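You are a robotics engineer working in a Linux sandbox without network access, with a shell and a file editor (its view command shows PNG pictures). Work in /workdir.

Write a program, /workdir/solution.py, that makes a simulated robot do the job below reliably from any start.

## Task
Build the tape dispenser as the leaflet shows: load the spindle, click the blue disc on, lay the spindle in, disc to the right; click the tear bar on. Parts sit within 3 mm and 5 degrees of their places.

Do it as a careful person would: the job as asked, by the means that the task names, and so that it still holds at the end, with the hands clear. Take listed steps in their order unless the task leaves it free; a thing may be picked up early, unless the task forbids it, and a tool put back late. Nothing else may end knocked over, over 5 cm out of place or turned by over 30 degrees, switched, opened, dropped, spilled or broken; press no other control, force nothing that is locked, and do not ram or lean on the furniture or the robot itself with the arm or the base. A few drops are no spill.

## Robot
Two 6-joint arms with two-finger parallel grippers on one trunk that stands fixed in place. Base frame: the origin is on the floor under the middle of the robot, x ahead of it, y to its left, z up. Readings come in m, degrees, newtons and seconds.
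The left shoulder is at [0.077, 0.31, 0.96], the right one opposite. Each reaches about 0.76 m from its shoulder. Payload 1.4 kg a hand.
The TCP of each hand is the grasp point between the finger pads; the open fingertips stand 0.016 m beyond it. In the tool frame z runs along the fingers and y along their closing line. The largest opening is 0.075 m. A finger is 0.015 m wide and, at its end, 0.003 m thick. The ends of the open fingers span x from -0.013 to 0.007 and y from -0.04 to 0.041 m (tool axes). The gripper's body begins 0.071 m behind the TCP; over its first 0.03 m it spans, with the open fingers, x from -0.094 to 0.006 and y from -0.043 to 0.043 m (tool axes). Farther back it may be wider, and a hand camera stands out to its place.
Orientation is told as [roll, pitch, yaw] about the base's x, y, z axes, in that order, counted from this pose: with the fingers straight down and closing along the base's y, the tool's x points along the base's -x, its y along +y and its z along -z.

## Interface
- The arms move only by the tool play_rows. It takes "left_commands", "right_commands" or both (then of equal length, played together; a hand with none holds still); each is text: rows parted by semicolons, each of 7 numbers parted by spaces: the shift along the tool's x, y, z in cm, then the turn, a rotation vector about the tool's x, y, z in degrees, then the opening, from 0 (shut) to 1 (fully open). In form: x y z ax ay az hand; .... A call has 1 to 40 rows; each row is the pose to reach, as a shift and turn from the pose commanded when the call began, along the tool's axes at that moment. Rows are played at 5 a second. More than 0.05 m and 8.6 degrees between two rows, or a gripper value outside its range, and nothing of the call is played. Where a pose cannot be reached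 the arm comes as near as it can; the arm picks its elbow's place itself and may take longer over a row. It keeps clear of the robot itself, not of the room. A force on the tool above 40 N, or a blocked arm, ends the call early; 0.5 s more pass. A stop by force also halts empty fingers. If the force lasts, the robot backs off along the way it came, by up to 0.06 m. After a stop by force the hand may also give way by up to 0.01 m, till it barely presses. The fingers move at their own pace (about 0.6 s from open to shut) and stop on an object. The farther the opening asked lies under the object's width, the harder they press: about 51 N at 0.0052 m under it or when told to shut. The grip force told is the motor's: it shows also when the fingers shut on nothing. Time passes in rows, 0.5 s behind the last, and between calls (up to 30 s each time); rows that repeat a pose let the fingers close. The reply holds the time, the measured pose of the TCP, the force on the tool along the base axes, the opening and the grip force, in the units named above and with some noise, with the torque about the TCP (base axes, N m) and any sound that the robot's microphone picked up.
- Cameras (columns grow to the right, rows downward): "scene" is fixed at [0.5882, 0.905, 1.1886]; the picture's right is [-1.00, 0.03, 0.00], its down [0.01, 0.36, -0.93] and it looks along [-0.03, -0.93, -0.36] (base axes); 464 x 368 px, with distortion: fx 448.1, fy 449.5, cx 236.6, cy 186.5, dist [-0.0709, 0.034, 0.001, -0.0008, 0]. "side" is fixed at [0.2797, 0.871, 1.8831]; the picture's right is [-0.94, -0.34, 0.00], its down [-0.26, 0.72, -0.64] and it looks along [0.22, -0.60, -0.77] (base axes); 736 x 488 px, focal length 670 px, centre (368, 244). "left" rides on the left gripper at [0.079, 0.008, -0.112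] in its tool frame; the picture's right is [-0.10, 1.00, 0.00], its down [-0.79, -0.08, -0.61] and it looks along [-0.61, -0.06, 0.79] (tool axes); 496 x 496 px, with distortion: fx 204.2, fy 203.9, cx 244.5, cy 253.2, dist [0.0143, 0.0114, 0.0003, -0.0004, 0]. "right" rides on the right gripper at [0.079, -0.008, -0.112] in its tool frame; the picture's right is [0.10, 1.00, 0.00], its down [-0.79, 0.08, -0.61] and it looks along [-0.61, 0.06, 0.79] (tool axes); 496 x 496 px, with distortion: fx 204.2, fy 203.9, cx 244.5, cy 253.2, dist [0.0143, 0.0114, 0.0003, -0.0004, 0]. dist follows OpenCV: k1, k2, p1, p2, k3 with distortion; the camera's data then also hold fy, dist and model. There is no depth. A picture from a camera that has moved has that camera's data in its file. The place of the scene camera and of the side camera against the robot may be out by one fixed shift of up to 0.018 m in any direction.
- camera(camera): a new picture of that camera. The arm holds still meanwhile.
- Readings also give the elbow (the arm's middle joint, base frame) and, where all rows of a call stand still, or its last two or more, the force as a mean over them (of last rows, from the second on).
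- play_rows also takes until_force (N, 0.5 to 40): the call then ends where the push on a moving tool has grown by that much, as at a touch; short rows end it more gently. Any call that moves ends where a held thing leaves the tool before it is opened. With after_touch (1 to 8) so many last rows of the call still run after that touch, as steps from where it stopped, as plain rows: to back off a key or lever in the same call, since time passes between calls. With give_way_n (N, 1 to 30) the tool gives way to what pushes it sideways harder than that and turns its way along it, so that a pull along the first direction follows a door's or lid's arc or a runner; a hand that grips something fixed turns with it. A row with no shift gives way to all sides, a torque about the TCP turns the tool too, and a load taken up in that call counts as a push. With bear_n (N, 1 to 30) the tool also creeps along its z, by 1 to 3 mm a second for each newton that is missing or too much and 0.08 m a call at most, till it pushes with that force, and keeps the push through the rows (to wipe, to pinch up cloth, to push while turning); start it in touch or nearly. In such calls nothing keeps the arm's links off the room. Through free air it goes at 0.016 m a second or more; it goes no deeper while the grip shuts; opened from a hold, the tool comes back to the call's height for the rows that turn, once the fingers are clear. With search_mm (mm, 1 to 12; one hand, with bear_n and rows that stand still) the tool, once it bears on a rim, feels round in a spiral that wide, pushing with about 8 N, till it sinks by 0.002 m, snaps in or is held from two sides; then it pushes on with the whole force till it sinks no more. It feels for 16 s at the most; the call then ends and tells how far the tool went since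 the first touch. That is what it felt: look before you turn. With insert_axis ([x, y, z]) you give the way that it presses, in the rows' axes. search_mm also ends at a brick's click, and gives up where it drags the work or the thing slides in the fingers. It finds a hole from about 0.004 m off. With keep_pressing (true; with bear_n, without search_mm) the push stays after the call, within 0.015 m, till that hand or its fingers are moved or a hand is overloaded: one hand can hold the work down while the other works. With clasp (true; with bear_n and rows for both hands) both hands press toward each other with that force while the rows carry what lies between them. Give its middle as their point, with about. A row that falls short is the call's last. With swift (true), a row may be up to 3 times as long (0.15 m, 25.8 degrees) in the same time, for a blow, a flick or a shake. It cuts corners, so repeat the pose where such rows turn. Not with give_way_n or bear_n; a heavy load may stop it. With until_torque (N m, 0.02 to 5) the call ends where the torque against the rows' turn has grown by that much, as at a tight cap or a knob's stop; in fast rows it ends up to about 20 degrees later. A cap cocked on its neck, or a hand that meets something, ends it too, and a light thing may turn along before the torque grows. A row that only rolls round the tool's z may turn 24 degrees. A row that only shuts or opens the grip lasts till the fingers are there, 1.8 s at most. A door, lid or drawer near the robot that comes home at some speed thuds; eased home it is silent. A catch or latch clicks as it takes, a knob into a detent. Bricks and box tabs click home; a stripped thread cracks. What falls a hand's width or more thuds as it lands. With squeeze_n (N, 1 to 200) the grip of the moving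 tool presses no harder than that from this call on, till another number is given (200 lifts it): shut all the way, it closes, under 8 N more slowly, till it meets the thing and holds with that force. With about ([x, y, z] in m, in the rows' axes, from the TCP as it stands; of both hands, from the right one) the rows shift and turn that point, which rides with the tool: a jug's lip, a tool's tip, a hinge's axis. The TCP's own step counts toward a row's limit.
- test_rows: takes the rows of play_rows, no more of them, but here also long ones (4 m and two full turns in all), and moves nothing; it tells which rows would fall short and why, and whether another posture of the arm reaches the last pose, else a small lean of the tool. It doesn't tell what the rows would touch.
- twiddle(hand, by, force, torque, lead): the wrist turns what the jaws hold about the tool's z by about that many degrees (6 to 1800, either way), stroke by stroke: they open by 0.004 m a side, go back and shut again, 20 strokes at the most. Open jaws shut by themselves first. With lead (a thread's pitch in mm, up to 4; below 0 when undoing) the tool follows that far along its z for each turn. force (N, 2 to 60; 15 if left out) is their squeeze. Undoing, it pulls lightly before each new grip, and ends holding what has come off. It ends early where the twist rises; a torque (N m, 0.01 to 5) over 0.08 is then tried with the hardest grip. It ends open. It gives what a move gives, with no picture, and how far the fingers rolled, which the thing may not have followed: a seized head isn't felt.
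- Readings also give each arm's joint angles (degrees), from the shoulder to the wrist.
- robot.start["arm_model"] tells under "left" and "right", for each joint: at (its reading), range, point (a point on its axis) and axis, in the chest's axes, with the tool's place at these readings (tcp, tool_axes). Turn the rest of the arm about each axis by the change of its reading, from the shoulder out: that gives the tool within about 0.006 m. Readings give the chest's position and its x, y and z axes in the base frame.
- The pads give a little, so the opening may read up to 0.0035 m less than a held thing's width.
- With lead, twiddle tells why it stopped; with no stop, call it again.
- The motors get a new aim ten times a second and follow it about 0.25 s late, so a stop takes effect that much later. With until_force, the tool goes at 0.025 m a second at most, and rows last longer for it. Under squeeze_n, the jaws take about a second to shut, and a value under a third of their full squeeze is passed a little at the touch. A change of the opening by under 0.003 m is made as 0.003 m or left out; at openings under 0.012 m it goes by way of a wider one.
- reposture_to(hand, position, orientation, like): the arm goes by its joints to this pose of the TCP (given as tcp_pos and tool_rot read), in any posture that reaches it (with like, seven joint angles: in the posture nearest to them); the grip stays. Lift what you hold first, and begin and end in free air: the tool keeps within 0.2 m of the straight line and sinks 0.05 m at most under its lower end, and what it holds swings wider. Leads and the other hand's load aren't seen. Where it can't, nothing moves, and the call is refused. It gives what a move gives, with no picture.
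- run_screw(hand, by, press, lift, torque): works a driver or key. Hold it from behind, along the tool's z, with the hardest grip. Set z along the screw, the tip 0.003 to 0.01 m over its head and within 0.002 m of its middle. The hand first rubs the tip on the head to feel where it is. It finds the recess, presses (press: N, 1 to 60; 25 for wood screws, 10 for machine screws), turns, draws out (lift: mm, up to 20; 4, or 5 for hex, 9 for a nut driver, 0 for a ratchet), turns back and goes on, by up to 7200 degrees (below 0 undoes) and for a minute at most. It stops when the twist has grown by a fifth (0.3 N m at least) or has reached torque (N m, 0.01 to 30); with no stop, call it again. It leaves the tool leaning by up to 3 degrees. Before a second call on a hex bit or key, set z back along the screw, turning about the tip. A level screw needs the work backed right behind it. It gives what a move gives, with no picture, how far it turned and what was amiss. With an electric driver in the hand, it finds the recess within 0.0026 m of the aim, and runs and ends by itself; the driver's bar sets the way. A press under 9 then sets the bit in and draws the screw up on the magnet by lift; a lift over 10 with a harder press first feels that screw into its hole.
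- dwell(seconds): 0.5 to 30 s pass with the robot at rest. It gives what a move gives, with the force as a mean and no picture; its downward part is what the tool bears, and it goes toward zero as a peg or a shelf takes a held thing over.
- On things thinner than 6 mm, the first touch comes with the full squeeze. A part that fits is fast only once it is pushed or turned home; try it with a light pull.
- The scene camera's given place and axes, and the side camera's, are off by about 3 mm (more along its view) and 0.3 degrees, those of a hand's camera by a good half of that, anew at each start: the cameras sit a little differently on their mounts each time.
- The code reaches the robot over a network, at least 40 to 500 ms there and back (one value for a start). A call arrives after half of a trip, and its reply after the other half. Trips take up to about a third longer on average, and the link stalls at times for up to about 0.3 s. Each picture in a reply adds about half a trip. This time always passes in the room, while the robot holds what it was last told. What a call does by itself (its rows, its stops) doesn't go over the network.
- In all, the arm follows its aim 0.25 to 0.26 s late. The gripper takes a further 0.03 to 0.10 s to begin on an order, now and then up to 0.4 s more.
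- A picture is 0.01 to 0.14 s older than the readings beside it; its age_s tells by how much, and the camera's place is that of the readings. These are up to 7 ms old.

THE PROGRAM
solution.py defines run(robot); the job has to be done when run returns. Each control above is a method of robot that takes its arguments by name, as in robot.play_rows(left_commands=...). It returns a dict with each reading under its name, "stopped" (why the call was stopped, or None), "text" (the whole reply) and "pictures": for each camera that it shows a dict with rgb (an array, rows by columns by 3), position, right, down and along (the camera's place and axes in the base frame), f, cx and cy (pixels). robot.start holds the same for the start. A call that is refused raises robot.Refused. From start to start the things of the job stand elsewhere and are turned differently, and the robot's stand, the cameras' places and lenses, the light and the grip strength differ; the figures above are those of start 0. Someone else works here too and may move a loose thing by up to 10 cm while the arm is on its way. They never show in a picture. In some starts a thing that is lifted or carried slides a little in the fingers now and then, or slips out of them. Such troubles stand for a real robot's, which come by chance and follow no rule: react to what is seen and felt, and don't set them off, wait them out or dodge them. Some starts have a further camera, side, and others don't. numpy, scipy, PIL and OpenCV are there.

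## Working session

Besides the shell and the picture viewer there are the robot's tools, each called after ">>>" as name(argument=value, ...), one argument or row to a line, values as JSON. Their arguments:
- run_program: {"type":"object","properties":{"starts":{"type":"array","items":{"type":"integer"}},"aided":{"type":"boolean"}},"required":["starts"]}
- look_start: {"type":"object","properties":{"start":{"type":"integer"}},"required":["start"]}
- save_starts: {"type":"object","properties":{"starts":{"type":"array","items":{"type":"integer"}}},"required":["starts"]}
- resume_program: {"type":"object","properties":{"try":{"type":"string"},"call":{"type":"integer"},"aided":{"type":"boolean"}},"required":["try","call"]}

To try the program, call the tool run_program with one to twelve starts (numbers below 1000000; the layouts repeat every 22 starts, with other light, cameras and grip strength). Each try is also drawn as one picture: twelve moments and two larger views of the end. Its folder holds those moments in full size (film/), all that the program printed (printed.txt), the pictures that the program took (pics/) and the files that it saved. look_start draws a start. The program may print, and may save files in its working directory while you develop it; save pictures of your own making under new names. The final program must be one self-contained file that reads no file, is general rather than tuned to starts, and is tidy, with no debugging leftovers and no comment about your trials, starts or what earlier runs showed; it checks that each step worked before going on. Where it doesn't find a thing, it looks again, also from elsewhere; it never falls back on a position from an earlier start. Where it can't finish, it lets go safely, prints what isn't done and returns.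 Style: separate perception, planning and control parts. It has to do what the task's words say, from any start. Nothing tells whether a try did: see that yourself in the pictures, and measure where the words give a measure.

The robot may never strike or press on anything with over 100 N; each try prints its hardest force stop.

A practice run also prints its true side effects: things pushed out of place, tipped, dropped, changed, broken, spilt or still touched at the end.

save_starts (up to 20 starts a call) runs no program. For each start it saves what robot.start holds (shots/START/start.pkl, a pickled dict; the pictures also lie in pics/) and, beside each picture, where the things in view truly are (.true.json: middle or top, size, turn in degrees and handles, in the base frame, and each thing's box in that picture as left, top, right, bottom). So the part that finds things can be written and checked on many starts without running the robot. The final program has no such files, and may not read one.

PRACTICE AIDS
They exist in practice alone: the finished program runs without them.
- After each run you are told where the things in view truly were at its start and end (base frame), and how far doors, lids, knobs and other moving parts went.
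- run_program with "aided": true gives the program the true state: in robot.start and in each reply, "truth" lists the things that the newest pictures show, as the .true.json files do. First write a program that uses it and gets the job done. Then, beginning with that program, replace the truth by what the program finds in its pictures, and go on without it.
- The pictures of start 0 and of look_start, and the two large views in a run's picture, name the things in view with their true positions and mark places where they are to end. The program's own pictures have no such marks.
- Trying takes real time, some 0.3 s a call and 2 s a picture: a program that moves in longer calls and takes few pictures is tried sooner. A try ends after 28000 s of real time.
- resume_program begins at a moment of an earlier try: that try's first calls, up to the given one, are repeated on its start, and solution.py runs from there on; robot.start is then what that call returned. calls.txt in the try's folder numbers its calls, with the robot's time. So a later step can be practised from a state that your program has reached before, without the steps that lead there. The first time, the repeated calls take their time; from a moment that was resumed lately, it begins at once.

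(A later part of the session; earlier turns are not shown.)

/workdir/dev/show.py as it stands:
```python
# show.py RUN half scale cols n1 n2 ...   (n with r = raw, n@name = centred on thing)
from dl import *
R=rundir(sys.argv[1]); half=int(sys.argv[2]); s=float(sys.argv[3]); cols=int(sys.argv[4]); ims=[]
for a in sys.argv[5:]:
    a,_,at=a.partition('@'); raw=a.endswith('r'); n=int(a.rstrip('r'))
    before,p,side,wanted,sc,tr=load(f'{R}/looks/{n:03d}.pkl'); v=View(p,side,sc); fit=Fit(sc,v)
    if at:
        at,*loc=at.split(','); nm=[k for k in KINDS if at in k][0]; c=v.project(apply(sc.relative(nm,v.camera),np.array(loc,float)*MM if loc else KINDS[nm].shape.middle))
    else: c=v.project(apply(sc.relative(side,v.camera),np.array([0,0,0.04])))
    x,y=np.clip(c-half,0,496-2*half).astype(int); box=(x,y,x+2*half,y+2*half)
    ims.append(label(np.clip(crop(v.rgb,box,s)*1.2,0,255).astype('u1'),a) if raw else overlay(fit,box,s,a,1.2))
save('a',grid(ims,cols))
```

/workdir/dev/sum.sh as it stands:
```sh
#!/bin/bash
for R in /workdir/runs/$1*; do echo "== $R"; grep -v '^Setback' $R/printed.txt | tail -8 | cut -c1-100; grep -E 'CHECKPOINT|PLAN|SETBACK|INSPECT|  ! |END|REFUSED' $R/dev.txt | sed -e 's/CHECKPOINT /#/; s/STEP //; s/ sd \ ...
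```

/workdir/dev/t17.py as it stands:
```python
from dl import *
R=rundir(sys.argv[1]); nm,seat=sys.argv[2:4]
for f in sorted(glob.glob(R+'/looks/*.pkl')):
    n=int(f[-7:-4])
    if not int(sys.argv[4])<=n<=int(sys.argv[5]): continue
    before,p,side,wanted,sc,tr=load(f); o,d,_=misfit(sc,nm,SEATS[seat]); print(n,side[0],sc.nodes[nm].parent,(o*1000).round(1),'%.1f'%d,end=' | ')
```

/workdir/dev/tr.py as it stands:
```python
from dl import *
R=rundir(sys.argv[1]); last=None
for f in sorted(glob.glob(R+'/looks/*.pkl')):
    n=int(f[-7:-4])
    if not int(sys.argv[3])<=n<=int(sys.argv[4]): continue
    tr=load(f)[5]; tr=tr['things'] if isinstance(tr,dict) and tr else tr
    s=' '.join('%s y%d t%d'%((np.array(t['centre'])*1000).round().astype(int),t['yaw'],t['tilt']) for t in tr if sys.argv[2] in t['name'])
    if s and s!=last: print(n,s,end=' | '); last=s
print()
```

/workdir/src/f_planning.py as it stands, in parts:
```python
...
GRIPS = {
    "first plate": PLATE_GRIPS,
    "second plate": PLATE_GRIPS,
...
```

```bash
cd /workdir; export OMP_NUM_THREADS=1 OPENBLAS_NUM_THREADS=1; awk '/CHECKPOINT 141/,/CHECKPOINT 210/' runs/030_start22/dev.txt | cut -c1-170 | tail -32; cd dev; python tr.py 030_start22 spacer 150 215; python tr.py 030_start22 spindle 150 215
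```

```text
159 look l 1.9s spindle 148/0.55 spacer 141/0.75  true-est [ 0.7  9.6 -0.2] low 870 tilt 0/0
159   seen off [ 1.  -0.7 39.3] rot [-0.1 -0.1 -0.1] F [-1.7  1.   0.8]
162 look l 1.4s spindle 143/0.56 spacer 141/0.74  true-est [ 0.1  9.3 -0.8] low 870 tilt 0/0
162   seen off [ 0.8 -0.4 39.8] rot [-0.   0.1  0.1] F [ 1.2 -0.4  1. ]
163   go 33.8 off [-0.5  0.7 33.1] rot [0.1 0.2 0.2] F [ 3.  -0.8  2.4]
164 look l 1.8s spindle 136/0.58 spacer 124/0.66  true-est [0.3 9.3 0.2] low 863 tilt 0/1
164   seen off [ 0.2  0.8 32.4] rot [0.8 0.4 0.2] F [ 3.  -0.8  2.4]
168 look l 2.2s spacer 123/0.72  true-est [ 0.1  9.3 -1. ] low 838 tilt 16/16
INSPECT spacer [-0.6  1.5 26.3] 16 sp 9
CHECKPOINT 168 STEP yellow roll #0 t=626s
PLAN yellow roll left cost 5.3 pitch 20 w 10 
172 look l 1.5s yellow roll 187/0.67  true-est [-3.7 12.1  1. ] low 745 tilt 15/16
174 look l 1.2s yellow roll 199/0.63  true-est [-3.4 11.9  1. ] low 745 tilt 15/15
178 look l 1.5s yellow roll 176/0.70  true-est [-2.9 11.8  1.6] low 745 tilt 16/16
180 look l 1.8s yellow roll 210/0.54  true-est [-3.  12.3  0.5] low 788 tilt 16/16
184 look l 2.3s spindle 235/0.52 yellow roll 228/0.63  true-est [ 0.3 10.   0.9] low 890 tilt 1/1
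184   seen off [ 1.1  2.2 50.8] rot [ 0.1  0.7 -0.2] F [-0.2  0.8  1.2]
186 look l 3.1s spindle 206/0.32 yellow roll 203/0.66 MISSED {'spindle'} true-est [ 0.1 10.1  1.2] low 869 tilt 1/1
SETBACK the spindle isn't where it was
CHECKPOINT 188 STEP socket #1 t=694s
193 look l 3.2s spindle 133/0.04 yellow roll 181/0.80 MISSED {'spindle'} true-est [-0.7  9.5  0.1] low 823 tilt 52/52
197 look l 2.1s spindle 55/0.33 yellow roll 228/0.66 MISSED {'spindle'} true-est [-1.2  6.4 -1.6] low 1031 tilt 2/1
200 look r 1.3s spindle 124/0.42  true-est [0.3 9.1 1.7] low 767 tilt 0/1
CHECKPOINT 200 STEP yellow roll #1 t=753s
PLAN yellow roll left cost 2.3 pitch 20 w 10 
204 look l 1.4s spindle 212/0.40 yellow roll 229/0.66  true-est [ 0.4 10.4  0.3] low 893 tilt 0/0
204   seen off [ 4.5 -7.1 52.1] rot [ 2.8  0.9 -0.2] F [-0.5  0.4  1.3]
206 look l 1.9s spindle 193/0.33 yellow roll 197/0.66  true-est [0.4 9.8 0.1] low 865 tilt 3/2
206   seen off [-0.3  1.6 28.1] rot [ 0.5  0.7 -0.1] F [ 4.7 -1.7 -0.5]
208 look l 2.7s spindle 198/0.32 yellow roll 196/0.66 MISSED {'spindle'} true-est [0.7 9.7 0.6] low 865 tilt 3/3
SETBACK the spindle isn't where it was
CHECKPOINT 210 STEP socket #2 t=789s
151 [567 153 771] y-86 t0 | 153 [565 153 816] y-86 t1 | 157 [440 150 900] y-107 t0 | 159 [441 150 875] y-107 t0 | 162 [440 150 875] y-107 t0 | 164 [439 151 869] y-107 t0 | 168 [440 151 861] y-110 t16 | 186 [441 149 836] y-109 t0 | 193 [441 144 837] y-109 t6 | 197 [441 149 836] y-109 t0 | 
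151 [440 150 837] y97 t0 | 164 [439 150 837] y97 t0 | 168 [441 149 837] y96 t0 | 193 [441 144 838] y96 t6 | 197 [441 149 837] y97 t0 | 
```

```bash
cd /workdir; awk '/CHECKPOINT 57/,/CHECKPOINT 106/' runs/030_start24/dev.txt | cut -c1-170 | tail -70
```

```text
CHECKPOINT 57 STEP left slot #0 t=182s
PLAN second plate right cost 1.4 pitch 30 w 8 
 61 look r 2.3s second plate 42/0.88  true-est [-1.   1.   1.5] low 758 tilt 0/0
 63 look r 1.5s second plate 46/0.82  true-est [-0.8  1.   1.4] low 758 tilt 0/0
 68 look r 1.7s second plate 19/0.89  true-est [-0.2  0.5  3. ] low 758 tilt 0/0
 70 look r 1.5s second plate 40/0.87  true-est [-1.3 -0.   2.5] low 805 tilt 0/0
 74 look r 1.8s base 177/0.87 second plate 38/0.87  true-est [-2.4 -0.7 -3.3] low 793 tilt 3/2
 74   seen off [-3.2 -0.4 38. ] rot [-1.   1.6  0.3] F [ 4.8  6.1 -0.1]
 77 look r 1.7s base 191/0.89 second plate 37/0.77  true-est [-1.9 -0.7 -1.1] low 780 tilt 17/14
 77   seen off [ 7.4  0.2 22.5] rot [  0.1 -13.7   0.3] F [-2.4 -4.  -0.7]
 78   go 16.5 off [ 6.9  0.2 17.2] rot [ -0.1 -12.5  -0.3] F [-3.7 -5.8 -0.2]
 79   go 11.2 off [ 5.  -0.4 10.8] rot [  0.1 -12.   -0.1] F [0.5 1.7 0.9]
 80 look r 1.6s base 203/0.86 second plate 28/0.80  true-est [-2.9 -0.1 -1.9] low 768 tilt 16/13
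 80   seen off [ 6.3 -0.3 11.4] rot [  0.1 -13.1  -0.1] F [0.5 1.7 0.9]
 81   go 8.0 off [ 7.1  0.3 10.4] rot [  0.3 -12.4  -0.4] F [-4.2 -5.5  0.9]
 82 look r 2.0s base 201/0.88 second plate 38/0.68  true-est [-3.1 -0.2 -2.3] low 768 tilt 15/14
 82   seen off [ 8.9  0.1 10.7] rot [  0.4 -13.6  -0.5] F [-4.2 -5.5  0.9]
 83   go 9.7 off [ 1.5  1.  10.3] rot [  0.3 -13.   -0.5] F [ 4.6  4.  -1.3]
 84   go 7.2 off [ 2.5  0.  14.5] rot [ 0.2 -7.4 -0.4] F [-6.  -5.6  5.6]
 85   go 4.7 off [ 3.4 -0.1 19.8] rot [-0.1 -1.8 -0.4] F [-6.7 -5.4 11.8]
 86 look r 3.2s base 193/0.88 second plate 34/0.84  true-est [-2.   0.  -1.6] low 777 tilt 4/1
 86   seen off [ 0.9  0.1 20.2] rot [-0.2  0.7 -0.4] F [-6.7 -5.4 11.8]
 87   go 14.2 off [ 2.8 -1.8 20.5] rot [-0.2 -0.6 -0.1] F [2.3 4.7 6.1]
 88 look r 2.1s base 194/0.89 second plate 34/0.86  true-est [-2.2  0.1 -2. ] low 776 tilt 5/1
 88   seen off [ 1.3 -0.2 19.6] rot [-0.4 -0.6  0.1] F [2.3 4.7 6.1]
SETBACK the second plate sticks on its way in
CHECKPOINT 90 STEP left slot #1 t=360s
PLAN second plate right cost 2.5 pitch 30 w 8 
 92 look r 2.4s base 174/0.88 second plate 35/0.86  true-est [-2.6  0.  -1.8] low 797 tilt 4/1
 92   seen off [ 0.2 -1.9 41.4] rot [-0.2  1.  -0.1] F [0.8 2.1 1. ]
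 95 look r 1.7s base 195/0.89 second plate 35/0.75  true-est [-1.5 -0.1 -1.4] low 776 tilt 17/12
 95   seen off [ 5.6 -0.4 19.2] rot [  0.1 -11.9   0.2] F [2.1 2.6 0. ]
 96   go 13.2 off [ 5.1 -0.5 14.3] rot [  0.  -11.7  -0. ] F [0.2 0.  0.9]
 97   go 8.3 off [ 4.6  0.2 10. ] rot [ -0.1 -11.7  -0.1] F [ 0.  -0.3  1.6]
 98 look r 1.8s base 190/0.87 second plate 25/0.76  true-est [-1.7 -0.5 -1.9] low 767 tilt 17/13
 98   seen off [ 6.7 -0.2 10.4] rot [ -0.2 -13.    0. ] F [ 0.  -0.3  1.6]
 99   go 9.4 off [-0.3  0.1  9.4] rot [ -0.1 -12.4  -0.2] F [ 5.8  5.4 -1.2]
100   go 6.9 off [ 0.2 -0.8 12.4] rot [ 0.1 -7.1 -0.3] F [-3.1 -1.8  4.6]
101   go 4.4 off [ 0.7 -1.  18.2] rot [-0.1 -1.2 -0.3] F [-7.  -4.7 11.5]
102 look r 5.2s base 199/0.89 second plate 31/0.84  true-est [-1.7  0.5 -1.5] low 775 tilt 6/1
102   seen off [ 0.3 -0.4 19.1] rot [-0.3 -1.1 -0.3] F [-7.  -4.7 11.5]
103   go 13.1 off [ 1.1 -1.  18.6] rot [ 0.  -0.4 -0.2] F [-6.6 -6.2  3.9]
104 look r 3.1s base 194/0.89 second plate 32/0.81  true-est [-1.6 -0.4 -1.8] low 775 tilt 5/1
104   seen off [ 0.6 -0.1 19.3] rot [ 0.2 -0.5 -0.4] F [-6.6 -6.2  3.9]
SETBACK the second plate sticks on its way in
CHECKPOINT 106 STEP left slot #2 t=435s
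```

```bash
cd /workdir/dev; export OMP_NUM_THREADS=1 OPENBLAS_NUM_THREADS=1; python tr.py 030_start24 "dispenser" 70 125;  python tr.py 030_start24 "side plate" 74 104 | tr '|' '\n' | cut -c1-110; rm -f ../v/a.png; python show.py 030_start24 70 3.2 3 77@second,0,0,15 82@second,0,0,15 86@second,0,0,15 77r@second,0,0,15 82r@second,0,0,15 86r@second,0,0,15; sed -n 1,110p ../src/b_models.py
```

```text
70 [413  40 798] y-84 t0 | 74 [413  40 798] y-84 t0 [712 219 883] y-87 t0 | 
74 [ 450 -138  804] y-93 t0 [441  91 841] y-84 t3 [ 379 -162  762] y-93 t0 
 77 [ 450 -138  804] y-93 t0 [439  91 833] y-84 t17 [ 379 -162  762] y-93 t0 
 80 [ 450 -138  804] y-93 t0 [438  91 821] y-84 t16 [ 379 -162  762] y-93 t0 
 82 [ 450 -138  804] y-93 t0 [440  91 820] y-84 t15 [ 379 -162  762] y-93 t0 
 86 [ 450 -138  804] y-93 t0 [445  92 825] y-85 t4 [ 379 -162  762] y-93 t0 
 88 [ 450 -138  804] y-93 t0 [444  92 824] y-84 t5 [ 379 -162  762] y-93 t0 
 92 [ 450 -138  804] y-93 t0 [444  90 846] y-84 t4 [ 379 -162  762] y-93 t0 
 95 [ 450 -138  804] y-93 t0 [439  91 829] y-84 t17 [ 379 -162  762] y-93 t0 
 98 [ 450 -138  804] y-93 t0 [439  91 820] y-84 t17 [ 379 -162  762] y-93 t0 
 102 [ 450 -138  804] y-93 t0 [443  92 824] y-85 t6 [ 379 -162  762] y-93 t0 
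 104 [ 450 -138  804] y-93 t0 [444  91 824] y-85 t5 [ 379 -162  762] y-93 t0 
 


CLOTH, WOOD, GREEN, BLUE, RED, YELLOW, CREAM, BLACK, GREY, STEEL, HAND = range(11)
FAR = 9.0


class Polytope:
    def __init__(self, corners):
        self.corners = np.array(corners, float) * MM
        planes = np.unique(np.round(ConvexHull(self.corners).equations, 7), axis=0)
        self.normals, self.offsets = planes[:, :3], -planes[:, 3:]

    def span(self, eye, rays):
        """Where each ray enters and leaves."""
        slope = self.normals @ rays.T + 1e-12
        reach = (self.offsets - self.normals @ eye[:, None]) / slope
        return np.where(slope < 0, reach, -FAR).max(0), np.where(slope > 0, reach, FAR).min(0)

    def distance(self, points):
        return (self.normals @ points.T - self.offsets).max(0)


class Cylinder:
    def __init__(self, diameter, low, high, at):
        self.at, self.radius, self.low, self.high = np.array(at) * MM, diameter / 2 * MM, low * MM, high * MM
        self.corners = np.array([[*(self.at - self.radius), self.low], [*(self.at + self.radius), self.high]])

    def span(self, eye, rays):
        offset = eye[:2] - self.at
        a, b = rays[:, 0] ** 2 + rays[:, 1] ** 2 + 1e-12, rays[:, :2] @ offset
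        square = b * b - a * (offset @ offset - self.radius**2)
        half = np.sqrt(np.maximum(square, 0))
        caps = (np.array([[self.low], [self.high]]) - eye[2]) / (rays[:, 2] + 1e-12)
        enter = np.where(square > 0, np.maximum((-b - half) / a, caps.min(0)), FAR)
        return enter, np.minimum((-b + half) / a, caps.max(0))

    def distance(self, points):
        outward = np.hypot(*(points[:, :2] - self.at).T) - self.radius
        return np.maximum(outward, np.maximum(self.low - points[:, 2], points[:, 2] - self.high))


class Shape:
    """Coloured solids with holes, built from sizes in mm. A piece without colour is a hole in the last solid."""

    def __init__(self):
        self.solids, self.lines, self.circles, self.walls = [], [], [], []
        self.low, self.high = np.full(3, FAR), np.full(3, -FAR)

    def add(self, piece, colour):
        if colour is None:
            self.solids[-1][2].append(piece)
        else:
            self.solids.append((piece, colour, []))
            self.low, self.high = np.minimum(self.low, piece.corners.min(0)), np.maximum(self.high, piece.corners.max(0))
        return self

    def prism(self, outline, low, high, colour=None, axis=2, edges=True):
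        bottom, top = (np.insert(np.array(outline, float), axis, level, 1) for level in (low, high))
        if edges:
            ends = np.r_[np.roll(bottom, 1, 0), np.roll(top, 1, 0), top]
            self.lines += list(np.stack([np.r_[bottom, top, bottom], ends], 1) * MM)
        return self.add(Polytope(np.r_[bottom, top]), colour)

    def box(self, x, y, length, width, low, high, colour=None, edges=True):
        outline = [(x + i * length / 2, y + j * width / 2) for i, j in ((-1, -1), (1, -1), (1, 1), (-1, 1))]
        return self.prism(outline, low, high, colour, edges=edges)

    def cylinder(self, diameter, low, high, colour=None, at=(0, 0), rims=(True, True)):
        piece = Cylinder(diameter, low, high, at)
        self.circles += [(*piece.at, z, piece.radius) for z, rim in zip((piece.low, piece.high), rims) if rim]
        if colour is not None and rims[0]:
            self.walls.append(piece)
        return self.add(piece, colour)

    @property
    def middle(self):
        return (self.low + self.high) / 2

    @property
    def radius(self):
        return np.linalg.norm(self.high - self.low) / 2

    def cast(self, eye, rays):
        """The range and the colour at which each ray first meets the shape."""
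        ranges, colours = np.full(len(rays), FAR), np.full(len(rays), CLOTH)
        for piece, colour, holes in self.solids:
            enter, leave = piece.span(eye, rays)
            for hole in holes:
                first, last = hole.span(eye, rays)
                enter = np.where((first <= enter + 1e-6) & (last > enter), last, enter)
            hit = (enter < leave - 1e-6) & (enter > 0) & (enter < ranges)
            ranges[hit], colours[hit] = enter[hit], colour
        return ranges, colours

    def distance(self, points):
        """A lower bound of each point's distance from the shape; negative inside."""
        nearest = np.full(len(points), FAR)
        for piece, _, holes in self.solids:
            gap = piece.distance(points)
            for hole in holes:
                gap = np.maximum(gap, -hole.distance(points))
            nearest = np.minimum(nearest, gap)
        return nearest

    def edges(self, spacing, eye=None):
        """Points along the edges with their directions; given an eye, also along the outlines of round walls."""
        lines = list(self.lines)
        for wall in self.walls if eye is not None else ():
            toward = eye[:2] - wall.at
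            spread = np.arccos(min(1, wall.radius / np.linalg.norm(toward)))
```

View /workdir/v/a.png

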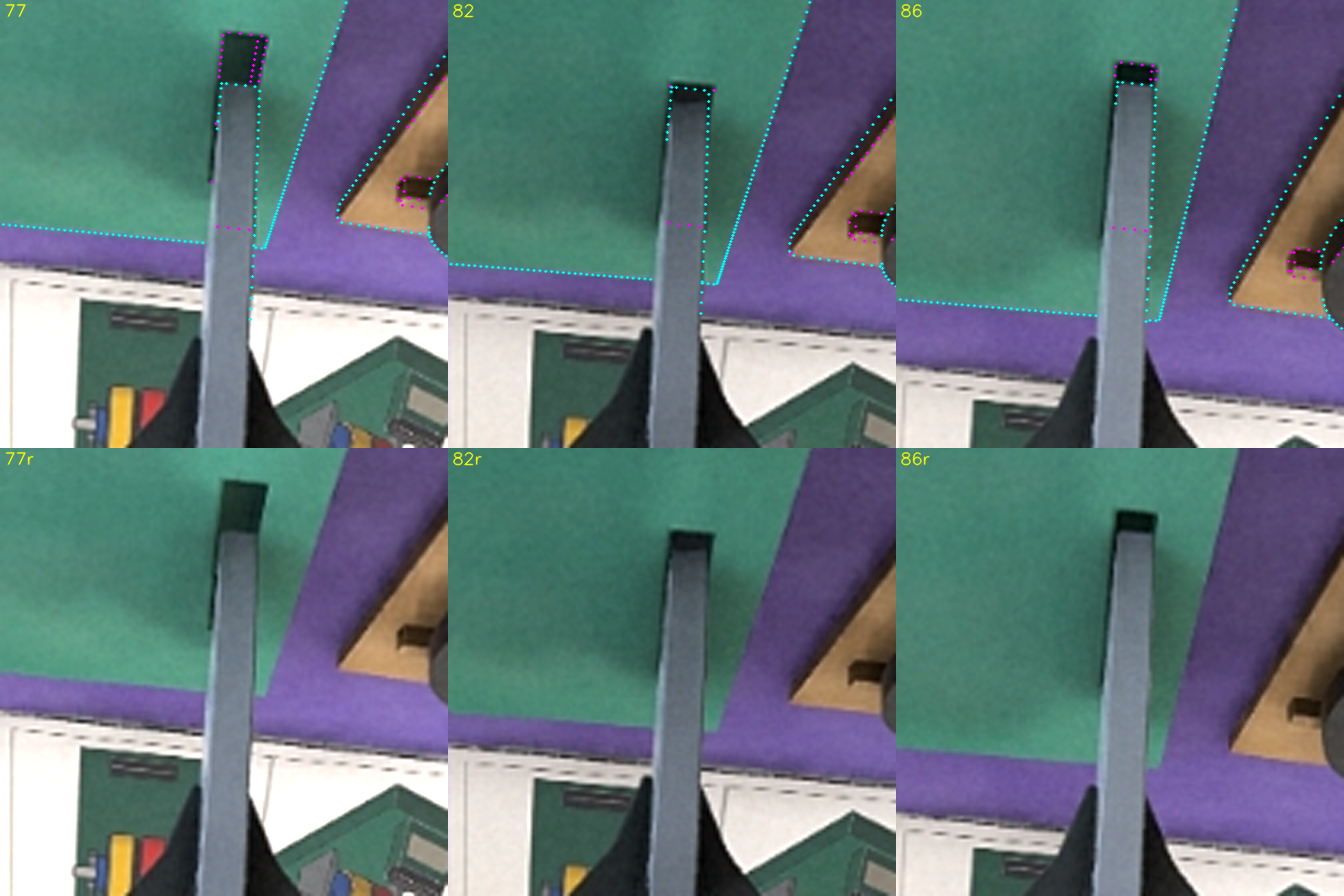

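```bash
cd /workdir; awk '/CHECKPOINT 82/,/CHECKPOINT 126/' runs/030_start43/dev.txt | cut -c1-130 | sed 's/second plate//; s/first plate//; s/ look r [0-9.]*s//' | tail -38; echo; dev/sum.sh 030_start38 150 | grep -i stick; sed -n 250,312p src/f_planning.py
```

```text
 94  66/0.83  true-est [10.4  5.8 -0.1] low 807 tilt 0/1
 96 base 238/0.82  66/0.85  true-est [ 7.5  7.8 -2. ] low 801 tilt 2/0
 96   seen off [-2.1  0.6 43.5] rot [-0.2 -0.4  0.1] F [-6.1 -4.8 -1.1]
 99 base 260/0.71  66/0.77  true-est [ 8.2  7.5 -2.3] low 777 tilt 14/12
 99   seen off [ 5.  -0.7 18.9] rot [ -0.1 -12.    0. ] F [ 4.8  4.  -0.9]
100   go 12.9 off [ 5.6 -0.2 11.2] rot [ -0.  -12.1   0. ] F [-0.6 -0.8  1.7]
101   go 8.0 off [ 5.5 -0.2  8.7] rot [ -0.  -12.1   0. ] F [-0.1  0.6  4.8]
102 base 267/0.69  60/0.72  true-est [ 8.5  7.7 -1.8] low 768 tilt 14/12
102   seen off [5.9 0.3 9.2] rot [  0.2 -12.1  -0.1] F [-0.1  0.6  4.8]
103   go 8.2 off [0.7 0.9 8.3] rot [  0.1 -12.9  -0.2] F [ 6.1  3.9 -1.5]
104   go 5.7 off [ 1.   1.2 11.9] rot [ 0.1 -7.1 -0.2] F [-6.4 -4.3  6.1]
105   go 3.2 off [ 1.7  0.7 17.2] rot [-0.2 -1.5  0.1] F [-7.2 -4.  14.2]
106 base 251/0.75  66/0.81  true-est [ 7.3  8.  -1.9] low 776 tilt 4/2
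106   seen off [ 2.2 -0.1 19.1] rot [-0.3 -1.8  0. ] F [-7.2 -4.  14.2]
107   go 13.1 off [ 2.4  0.4 19.2] rot [ 0.1 -0.9 -0. ] F [-0.1  1.1  7.9]
108 base 249/0.77  67/0.83  true-est [ 7.4  7.1 -2.1] low 777 tilt 3/1
108   seen off [ 2.7  0.1 19.3] rot [ 0.2 -1.3 -0.1] F [-0.1  1.1  7.9]
SETBACK the  sticks on its way in
CHECKPOINT 110 STEP right slot #1 t=396s
PLAN  right cost 2.5 pitch 20 w 8 
112 base 235/0.82  66/0.85  true-est [ 8.1  7.6 -2.1] low 799 tilt 2/0
112   seen off [-0.5 -1.6 40.3] rot [-0.2  0.3 -0. ] F [1.4 0.6 0.8]
115 base 255/0.72  66/0.79  true-est [ 8.2  7.1 -2.1] low 780 tilt 14/12
115   seen off [ 6.3  0.5 21.2] rot [ -0.  -12.3   0.2] F [ 3.8  2.7 -1.8]
116   go 15.2 off [ 6.1  0.4 15.1] rot [  0.  -12.3   0.1] F [-1.  -0.9  0.7]
117   go 9.1 off [ 4.9 -0.1  9.1] rot [ -0.1 -12.    0.1] F [-0.8 -0.1  1.5]
118 base 268/0.69  58/0.77  true-est [ 7.8  6.9 -2.2] low 769 tilt 14/12
118   seen off [ 5.8 -0.2 10.4] rot [ -0.1 -12.3  -0. ] F [-0.8 -0.1  1.5]
119   go 9.4 off [ 0.5  1.1 11.2] rot [  0.3 -12.8  -0.1] F [ 6.7  3.9 -1.3]
120   go 6.9 off [ 1.2  0.3 11.9] rot [-0.1 -7.2 -0.2] F [-5.9 -4.1  3.5]
121   go 4.4 off [ 2.4  0.5 17.4] rot [ 0.  -1.5  0.1] F [-6.7 -3.9 11.1]
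122 base 249/0.78  66/0.80  true-est [ 7.9  7.2 -2.1] low 777 tilt 4/1
122   seen off [ 2.4 -0.1 19.2] rot [-0.  -1.7  0.1] F [-6.7 -3.9 11.1]
123   go 13.2 off [ 3.   0.5 19.9] rot [-0.  -0.6  0. ] F [0.3 0.8 7.4]
124 base 248/0.78  66/0.83  true-est [ 8.   7.9 -2.5] low 778 tilt 3/1
124   seen off [ 2.6  0.  19.6] rot [-0.  -0.7  0. ] F [0.3 0.8 7.4]
SETBACK the  sticks on its way in
CHECKPOINT 126 STEP right slot #2 t=465s

#26 left slot #0 | first plate left 4.7 p45w8  | SETBACK the first plate sticks on its way in | 
#255 ridge #0 | tear bar left 6.4 p20w70  | SETBACK the tear bar sticks on its way in | 
#283 ridge #1 | tear bar left 3.1 p20w70  | SETBACK the tear bar sticks on its way in | 
            return best
        rests = np.array([self.scene.pose(place.parent) @ place.local for place in places])

        def strains(holds, turns=KINDS[name].symmetry):
            poses = rests[:, None] @ turns[::3 if KINDS[name].round else 1]
            return np.array([self.postures(hold.side, approach(poses @ hold.grip.tool))[1].min(1) for hold in holds])

        def least(table, holds):
            return (table + np.array([[hold.cost] for hold in holds])).min(0)

        bounds = least(strains(firsts, ways_in(name, "table")), firsts)
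        if lasts:
            table = strains(lasts)
            longer = (strains(lasts, ways_in(name, "table")) + least(table, lasts)).min(1) + self.DETOUR
            lasts = [hold._replace(cost=min(hold.cost, hold.grip.cost + cost)) for hold, cost in zip(lasts, longer)]
            bounds += least(table, lasts)
        for k in np.argsort(bounds)[:40]:
            if bounds[k] < best[0].cost:
                hold = self.cheapest(name, firsts, places[k])
                cost = hold.cost + self.DETOUR + (self.cheapest(name, lasts, places[k]).cost if lasts else 0)
                if cost < best[0].cost:
                    best = hold._replace(cost=cost), places[k]
        return best

    def transfer(self, name, family, seat, holds, spare=()):
        """The best of these holds, and where to take the thing with it: into its seat, or to a stopover first."""
        plans = [(self.cheapest(name, holds, seat), seat)]
        if holds and plans[0][0].cost > self.EASY:
            plans.append(self.stopover(name, holds, self.placings(name, family, seat), spare))
        return min(plans, key=lambda plan: plan[0].cost)

    def walled_in(self, name, seat, other, other_seat):
        """Whether the thing's seat is hard to get at once the other thing is in place."""
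        before = self.scene.save()
        self.scene.put(other, other_seat.parent, other_seat.local, 0)
        cost = min(hold.cost for hold in self.placings(name, GRIPS[name], seat))
        self.scene.restore(before)
        return cost > self.EASY

    def viewing(self, point):
        """The arm and the pose of its tool for a close look at a point."""
        tools = pose(p=point) @ LEANING @ shift(z=-0.085)
        cost, k, side = min((*self.stance(side, tools[:, None], FULL_OPENING, (), costs=LEANING_COST), side) for side in SIDES)
        return (side, tools[k]) if cost < np.inf else None

    def tapping(self, name, point):
        """The best hold for pressing a point of the thing down with the lowest corner of the shut fingertips."""
        corner = np.clip(-6 * LEANING[:, 2, :2], -1, 1) * (7, 3) + (1, 0)
        tools = pose(p=point) @ LEANING @ shift(*-corner.T * MM, -FINGER_TIP * MM)
        riders, holds = self.scene.riders(name), []
        for side in SIDES:
            cost, k = self.stance(side, approach(tools), 0, [self.scene.nodes[name].parent], riders, LEANING_COST)
            holds.append(Hold(cost, side, Grip(inverse(self.scene.pose(name)) @ tools[k], 0, 0, 0)))
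        return min(holds, key=lambda hold: hold.cost)

    def raised(self, side, angles, level):
        """The posture with the tool at that height or above, drawn in toward the shoulder where reach demands."""
        kinematics = self.scene.kinematics[side]
        T = kinematics.forward(angles)
        if T[2, 3] >= level:
            return angles
        inward = unit((kinematics.root - T[:3, 3]) * (1, 1, 0))
        options = kinematics.solve(pose(p=(level - T[2, 3]) * Z + np.outer(np.arange(0, 0.15, 0.01), inward)) @ T)
```

```bash
cd /workdir; awk '/CHECKPOINT 22/,/CHECKPOINT 80/' runs/030_start33/dev.txt | cut -c1-130 | grep -v "^ *[0-9]*   \(go\|seen\)" | tail -36; cd dev; export OMP_NUM_THREADS=1 OPENBLAS_NUM_THREADS=1; python tr.py 030_start33 "side plate" 0 90 | tr '|' '\n' | cut -c1-110 | uniq -f1 | head -20; sed -n 125,215p ../src/b_models.py
```

```text
CHECKPOINT 22 STEP left slot #0 t=73s
PLAN second plate right cost 0.5 pitch 20 w 8 
 24 look r 2.0s second plate 51/0.87  true-est [6.7 1.1 0.7] low 758 tilt 0/0
 26 look r 2.3s second plate 47/0.81  true-est [6.8 1.2 0.7] low 758 tilt 0/0
 30 look r 2.5s second plate 21/0.87 MISSED {'first plate'} true-est [6.2 1.7 0. ] low 758 tilt 0/0
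 32 look r 1.9s second plate 48/0.88 MISSED {'first plate'} true-est [6.8 1.2 0.4] low 804 tilt 1/1
 34 look r 2.4s base 169/0.83 second plate 46/0.84 MISSED {'plate board'} true-est [7.2 0.9 0.6] low 803 tilt 0/0
 37 look r 2.3s base 192/0.83 second plate 49/0.82 MISSED {'plate board'} true-est [7.6 1.  0.4] low 780 tilt 12/12
 40 look r 2.0s base 189/0.82 second plate 46/0.80 MISSED {'plate board'} true-est [6.9 0.7 0.7] low 782 tilt 12/12
 43 look r 1.8s base 198/0.84 second plate 29/0.80 MISSED {'plate board'} true-est [7.6 1.4 1. ] low 770 tilt 12/13
 47 look r 1.7s base 180/0.81 second plate 32/0.84 MISSED {'plate board'} true-est [7.9 1.2 0.6] low 764 tilt 1/1
 51 look r 2.0s second plate 63/0.81 MISSED {'plate board'} true-est [8.1 1.2 0. ] low 762 tilt 0/1
INSPECT second plate [ 0.1 -0.1  0.1] 1
CHECKPOINT 51 STEP right slot #0 t=229s
PLAN first plate None cost inf None 
 55 look r 3.2s first plate 109/0.16 MISSED {'first plate'} true-est [-208.4   73.8   22.4] low 762 tilt 0/12
SETBACK found no way to take the first plate
CHECKPOINT 57 STEP right slot #1 t=255s
 60 look r 1.8s first plate 100/0.43  true-est [-214.9   72.3   25.7] low 762 tilt 0/20
CHECKPOINT 60 STEP right slot #2 t=267s
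PLAN first plate None cost inf None 
 64 look r 2.2s first plate 108/0.38  true-est [-212.8   74.1   27.2] low 762 tilt 0/22
SETBACK found no way to take the first plate
CHECKPOINT 66 STEP right slot #3 t=281s
PLAN first plate None cost inf None 
 69 look r 2.3s first plate 105/0.14 MISSED {'first plate'} true-est [-212.8   74.2   27.2] low 762 tilt 0/22
SETBACK found no way to take the first plate
CHECKPOINT 71 STEP right slot #4 t=305s
 73 look r 2.6s first plate 47/0.14  true-est [-173.1   26.1   -7.6] low 762 tilt 0/8
CHECKPOINT 73 STEP right slot #5 t=313s
PLAN first plate right cost 9.4 pitch 40 w 56 
 78 look r 2.4s first plate 120/0.08 MISSED {'first plate'} true-est [-173.1   26.1   -7.5] low 762 tilt 0/8
SETBACK the first plate isn't where it was
CHECKPOINT 80 STEP right slot #6 t=343s
5 [ 485 -242  804] y-90 t0 [ 485 -298  804] y-90 t0 [ 415 -270  762] y-90 t0 
 30 [ 485 -242  804] y-90 t0 [ 485 -297  804] y-90 t0 [ 415 -270  762] y-90 t0 
 32 [ 485 -242  804] y-90 t0 [ 484 -297  851] y-90 t1 [ 415 -270  762] y-90 t0 
 34 [ 497 -227  816] y-84 t14 [500 -40 850] y-86 t0 [ 427 -253  770] y-83 t4 
 37 [ 497 -227  816] y-84 t14 [493 -40 831] y-86 t12 [ 427 -253  770] y-83 t4 
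 40 [ 497 -227  816] y-84 t14 [494 -39 834] y-86 t12 [ 427 -253  770] y-83 t4 
 43 [ 497 -227  816] y-84 t14 [495 -39 821] y-86 t12 [ 427 -253  770] y-83 t4 
 47 [ 497 -227  816] y-84 t14 [500 -39 811] y-87 t1 [ 427 -253  770] y-83 t4 
 51 [ 497 -227  816] y-84 t14 [501 -39 808] y-86 t0 [ 427 -253  770] y-83 t4 
 

class Kind:
    """A sort of thing: its shape, the turns that leave it the same, and the ways in which it can lie."""

    def __init__(self, shape, colours, symmetry, tilts=((X, 0),)):
        self.shape, self.colours, self.symmetry = shape, np.atleast_1d(colours), symmetry
        self.round = len(symmetry) > 2
        self.outline = shape.edges(6 * MM)[0]
        self.rests = [turn(axis, degrees) for axis, degrees in tilts]
        for rest in self.rests:
            rest[2, 3] = -apply(rest, self.outline)[:, 2].min()
            rest[:2, 3] = -(rest[:3, :3] @ shape.middle)[:2]


# The base's x runs from its post to its back, so the dispenser's right is -y.
SLOT_X, SLOT_Y, SLOT_FLOOR, BASE_TOP = 35, 48.5, 12, 30
POST_X, POST_TOP, RIDGE_TOP = -88, 88, 97
BOARD_TOP, HOLDER_X, HOLDER_Y, HOLDER_TOP = 8, 70, 28, 24
SOCKET, SOCKET_TOP, KEY_DEPTH = (-60, -60), 43.7, 9
PLATE_TOP, NOTCH_FLOOR = 93, 70
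KEY_FOOT, FLANGE_TOP, DRUM_TOP, BOSS_TOP, SPINDLE_TOP, PIN = 26, 40, 100, 114, 139, 12
BAR_TOP, BLADE_TOP, TOOTH = 15, 19.5, 4


def base_shape():
    shape = Shape().box(0, 0, 210, 132, 2, BASE_TOP, GREEN)
    for side in (-1, 1):
        shape.box(SLOT_X, side * SLOT_Y, 57.4, 8.8, SLOT_FLOOR, BASE_TOP)
    shape.box(POST_X, 0, 22, 70, BASE_TOP, POST_TOP, GREEN).box(POST_X, 0, 5.6, 57.4, POST_TOP, RIDGE_TOP, GREEN)
    return shape.box(POST_X - 11.1, 0, 0.2, 60, 45, 75.5, STEEL)


def plate_board_shape():
    shape = Shape().box(0, 0, 240, 150, 1.5, BOARD_TOP, WOOD).box(HOLDER_X, 0, 70, 100, BOARD_TOP, HOLDER_TOP, WOOD)
    for side in (-1, 1):
        shape.box(-20 + side * 24.2, 0, 5, 92, BOARD_TOP, 16, WOOD)
    return shape


def roll_board_shape():
    shape = Shape().box(0, 0, 250, 240, 1.5, BOARD_TOP, WOOD).box(*SOCKET, 49.4, 49.4, BOARD_TOP, SOCKET_TOP, WOOD)
    shape.box(*SOCKET, 25.3, 25.3, SOCKET_TOP - KEY_DEPTH, SOCKET_TOP)
    shape.cylinder(13.5, BOARD_TOP, SOCKET_TOP - KEY_DEPTH, at=SOCKET)
    for x, y in ((-60, 60), (65, 60), (65, -60)):
        for side in (-1, 1):
            shape.box(x + side * 24.2, y, 5, 100, BOARD_TOP, 16, WOOD)
    return shape


def plate_shape():
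    def mirrored(half):
        return half + [(-x, z) for x, z in half[::-1]]

    shape = Shape().prism(mirrored([(27, 0), (28, 1), (28, 38), (20.3, PLATE_TOP)]), -4, 4, GREY, axis=1)
    shape.prism(mirrored([(10.5, PLATE_TOP), (6.5, PLATE_TOP - 7)]), -4, 4, axis=1)
    return shape.prism(mirrored([(6.5, PLATE_TOP - 7), (6.5, NOTCH_FLOOR + 3), (3.2, NOTCH_FLOOR)]), -4, 4, axis=1)


def spindle_shape():
    shape = Shape().cylinder(PIN, 0, KEY_FOOT, STEEL).cylinder(28, KEY_FOOT, 35.5, CREAM, rims=(False, False))
    shape.cylinder(90, 35.5, 38.4, CREAM).cylinder(73.8, 38.4, 39.6, CREAM, rims=(False, False))
    shape.cylinder(73.8, 39.6, 96, CREAM, rims=(True, False)).cylinder(69.9, 96, DRUM_TOP - 0.2, CREAM, rims=(False, True))
    return shape.cylinder(17.4, DRUM_TOP - 0.2, 112.6, CREAM).cylinder(PIN - 0.3, 112.6, SPINDLE_TOP, STEEL)


def roll_shape(colour):
    shape = Shape().cylinder(97, -12, 12, colour).cylinder(80.5, -12, 12)
    return shape.cylinder(80.5, -12, 12, WOOD, rims=(False, False)).cylinder(76, -12, 12)


def disc_shape():
    shape = Shape().cylinder(90, 0, 4, BLUE).cylinder(19, 0, 4, rims=(False, False))
    return shape.cylinder(42, 4, 14, BLUE).cylinder(19, 0, 14)


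def bar_shape():
    shape = Shape().box(0, 0, 18, 70, 0, BAR_TOP, BLACK).box(0, 0, 6.6, 58.4, 0, RIDGE_TOP - POST_TOP)
    return shape.box(0, 0, 1.2, 64, BAR_TOP, BLADE_TOP, STEEL, edges=False)


ONCE, TWICE, ROUND = turn(Z, [0]), turn(Z, [0, 180]), turn(Z, np.arange(0, 360, 15))
RING = np.r_[ROUND, turn(X, 180) @ ROUND]
PLATE = Kind(plate_shape(), GREY, TWICE, ((X, 0), (X, 90)))
KINDS = {
    "base": Kind(base_shape(), GREEN, ONCE),
    "spindle": Kind(spindle_shape(), CREAM, ROUND, ((X, 0), (X, 99))),
    "red roll": Kind(roll_shape(RED), RED, RING, ((X, 0), (X, 90))),
    "yellow roll": Kind(roll_shape(YELLOW), YELLOW, RING, ((X, 0), (X, 90))),
    "disc": Kind(disc_shape(), BLUE, ROUND, ((X, 0), (X, 180))),
    "roll board": Kind(roll_board_shape(), WOOD, ONCE),
    "plate board": Kind(plate_board_shape(), WOOD, ONCE),
```

```bash
cd /workdir/dev; export OMP_NUM_THREADS=1 OPENBLAS_NUM_THREADS=1; rm -f ../v/a.png; python show.py 030_start33 248 0.9 3 26 30 32 34 55 73; python t17.py 030_start33 "first plate" "right slot" 20 36; echo; python tr.py 030_start33 "disc" 0 90; python tr.py 030_start33 "bar" 0 90; sed -n 28,36p ../runs/030_start33/calls.txt | cut -c1-260
```

```text
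20 r table [198.7  13.7 -17. ] 81.0 | 22 r table [198.7  13.7 -16.9] 80.9 | 24 r table [198.7  13.6 -17.1] 80.9 | 26 r table [200.2  13.  -19. ] 81.9 | 30 r table [200.2  13.  -19. ] 81.9 | 32 r table [200.3  13.  -19. ] 81.9 | 34 r table [201.4  12.9 -19.7] 80.2 | 
5 [ 395 -270  773] y-90 t0 | 34 [ 396 -218  783] y-112 t4 | 
5 [ 289 -292  764] y148 t12 | 34 [ 291 -278  758] y170 t1 | 
28 70.2 s play_rows
29 72.1 s play_rows
30 72.3 s camera
31 75.2 s play_rows
32 75.4 s camera
33 79.1 s play_rows
34 79.3 s camera
35 82.7 s play_rows
36 84.2 s play_rows
```

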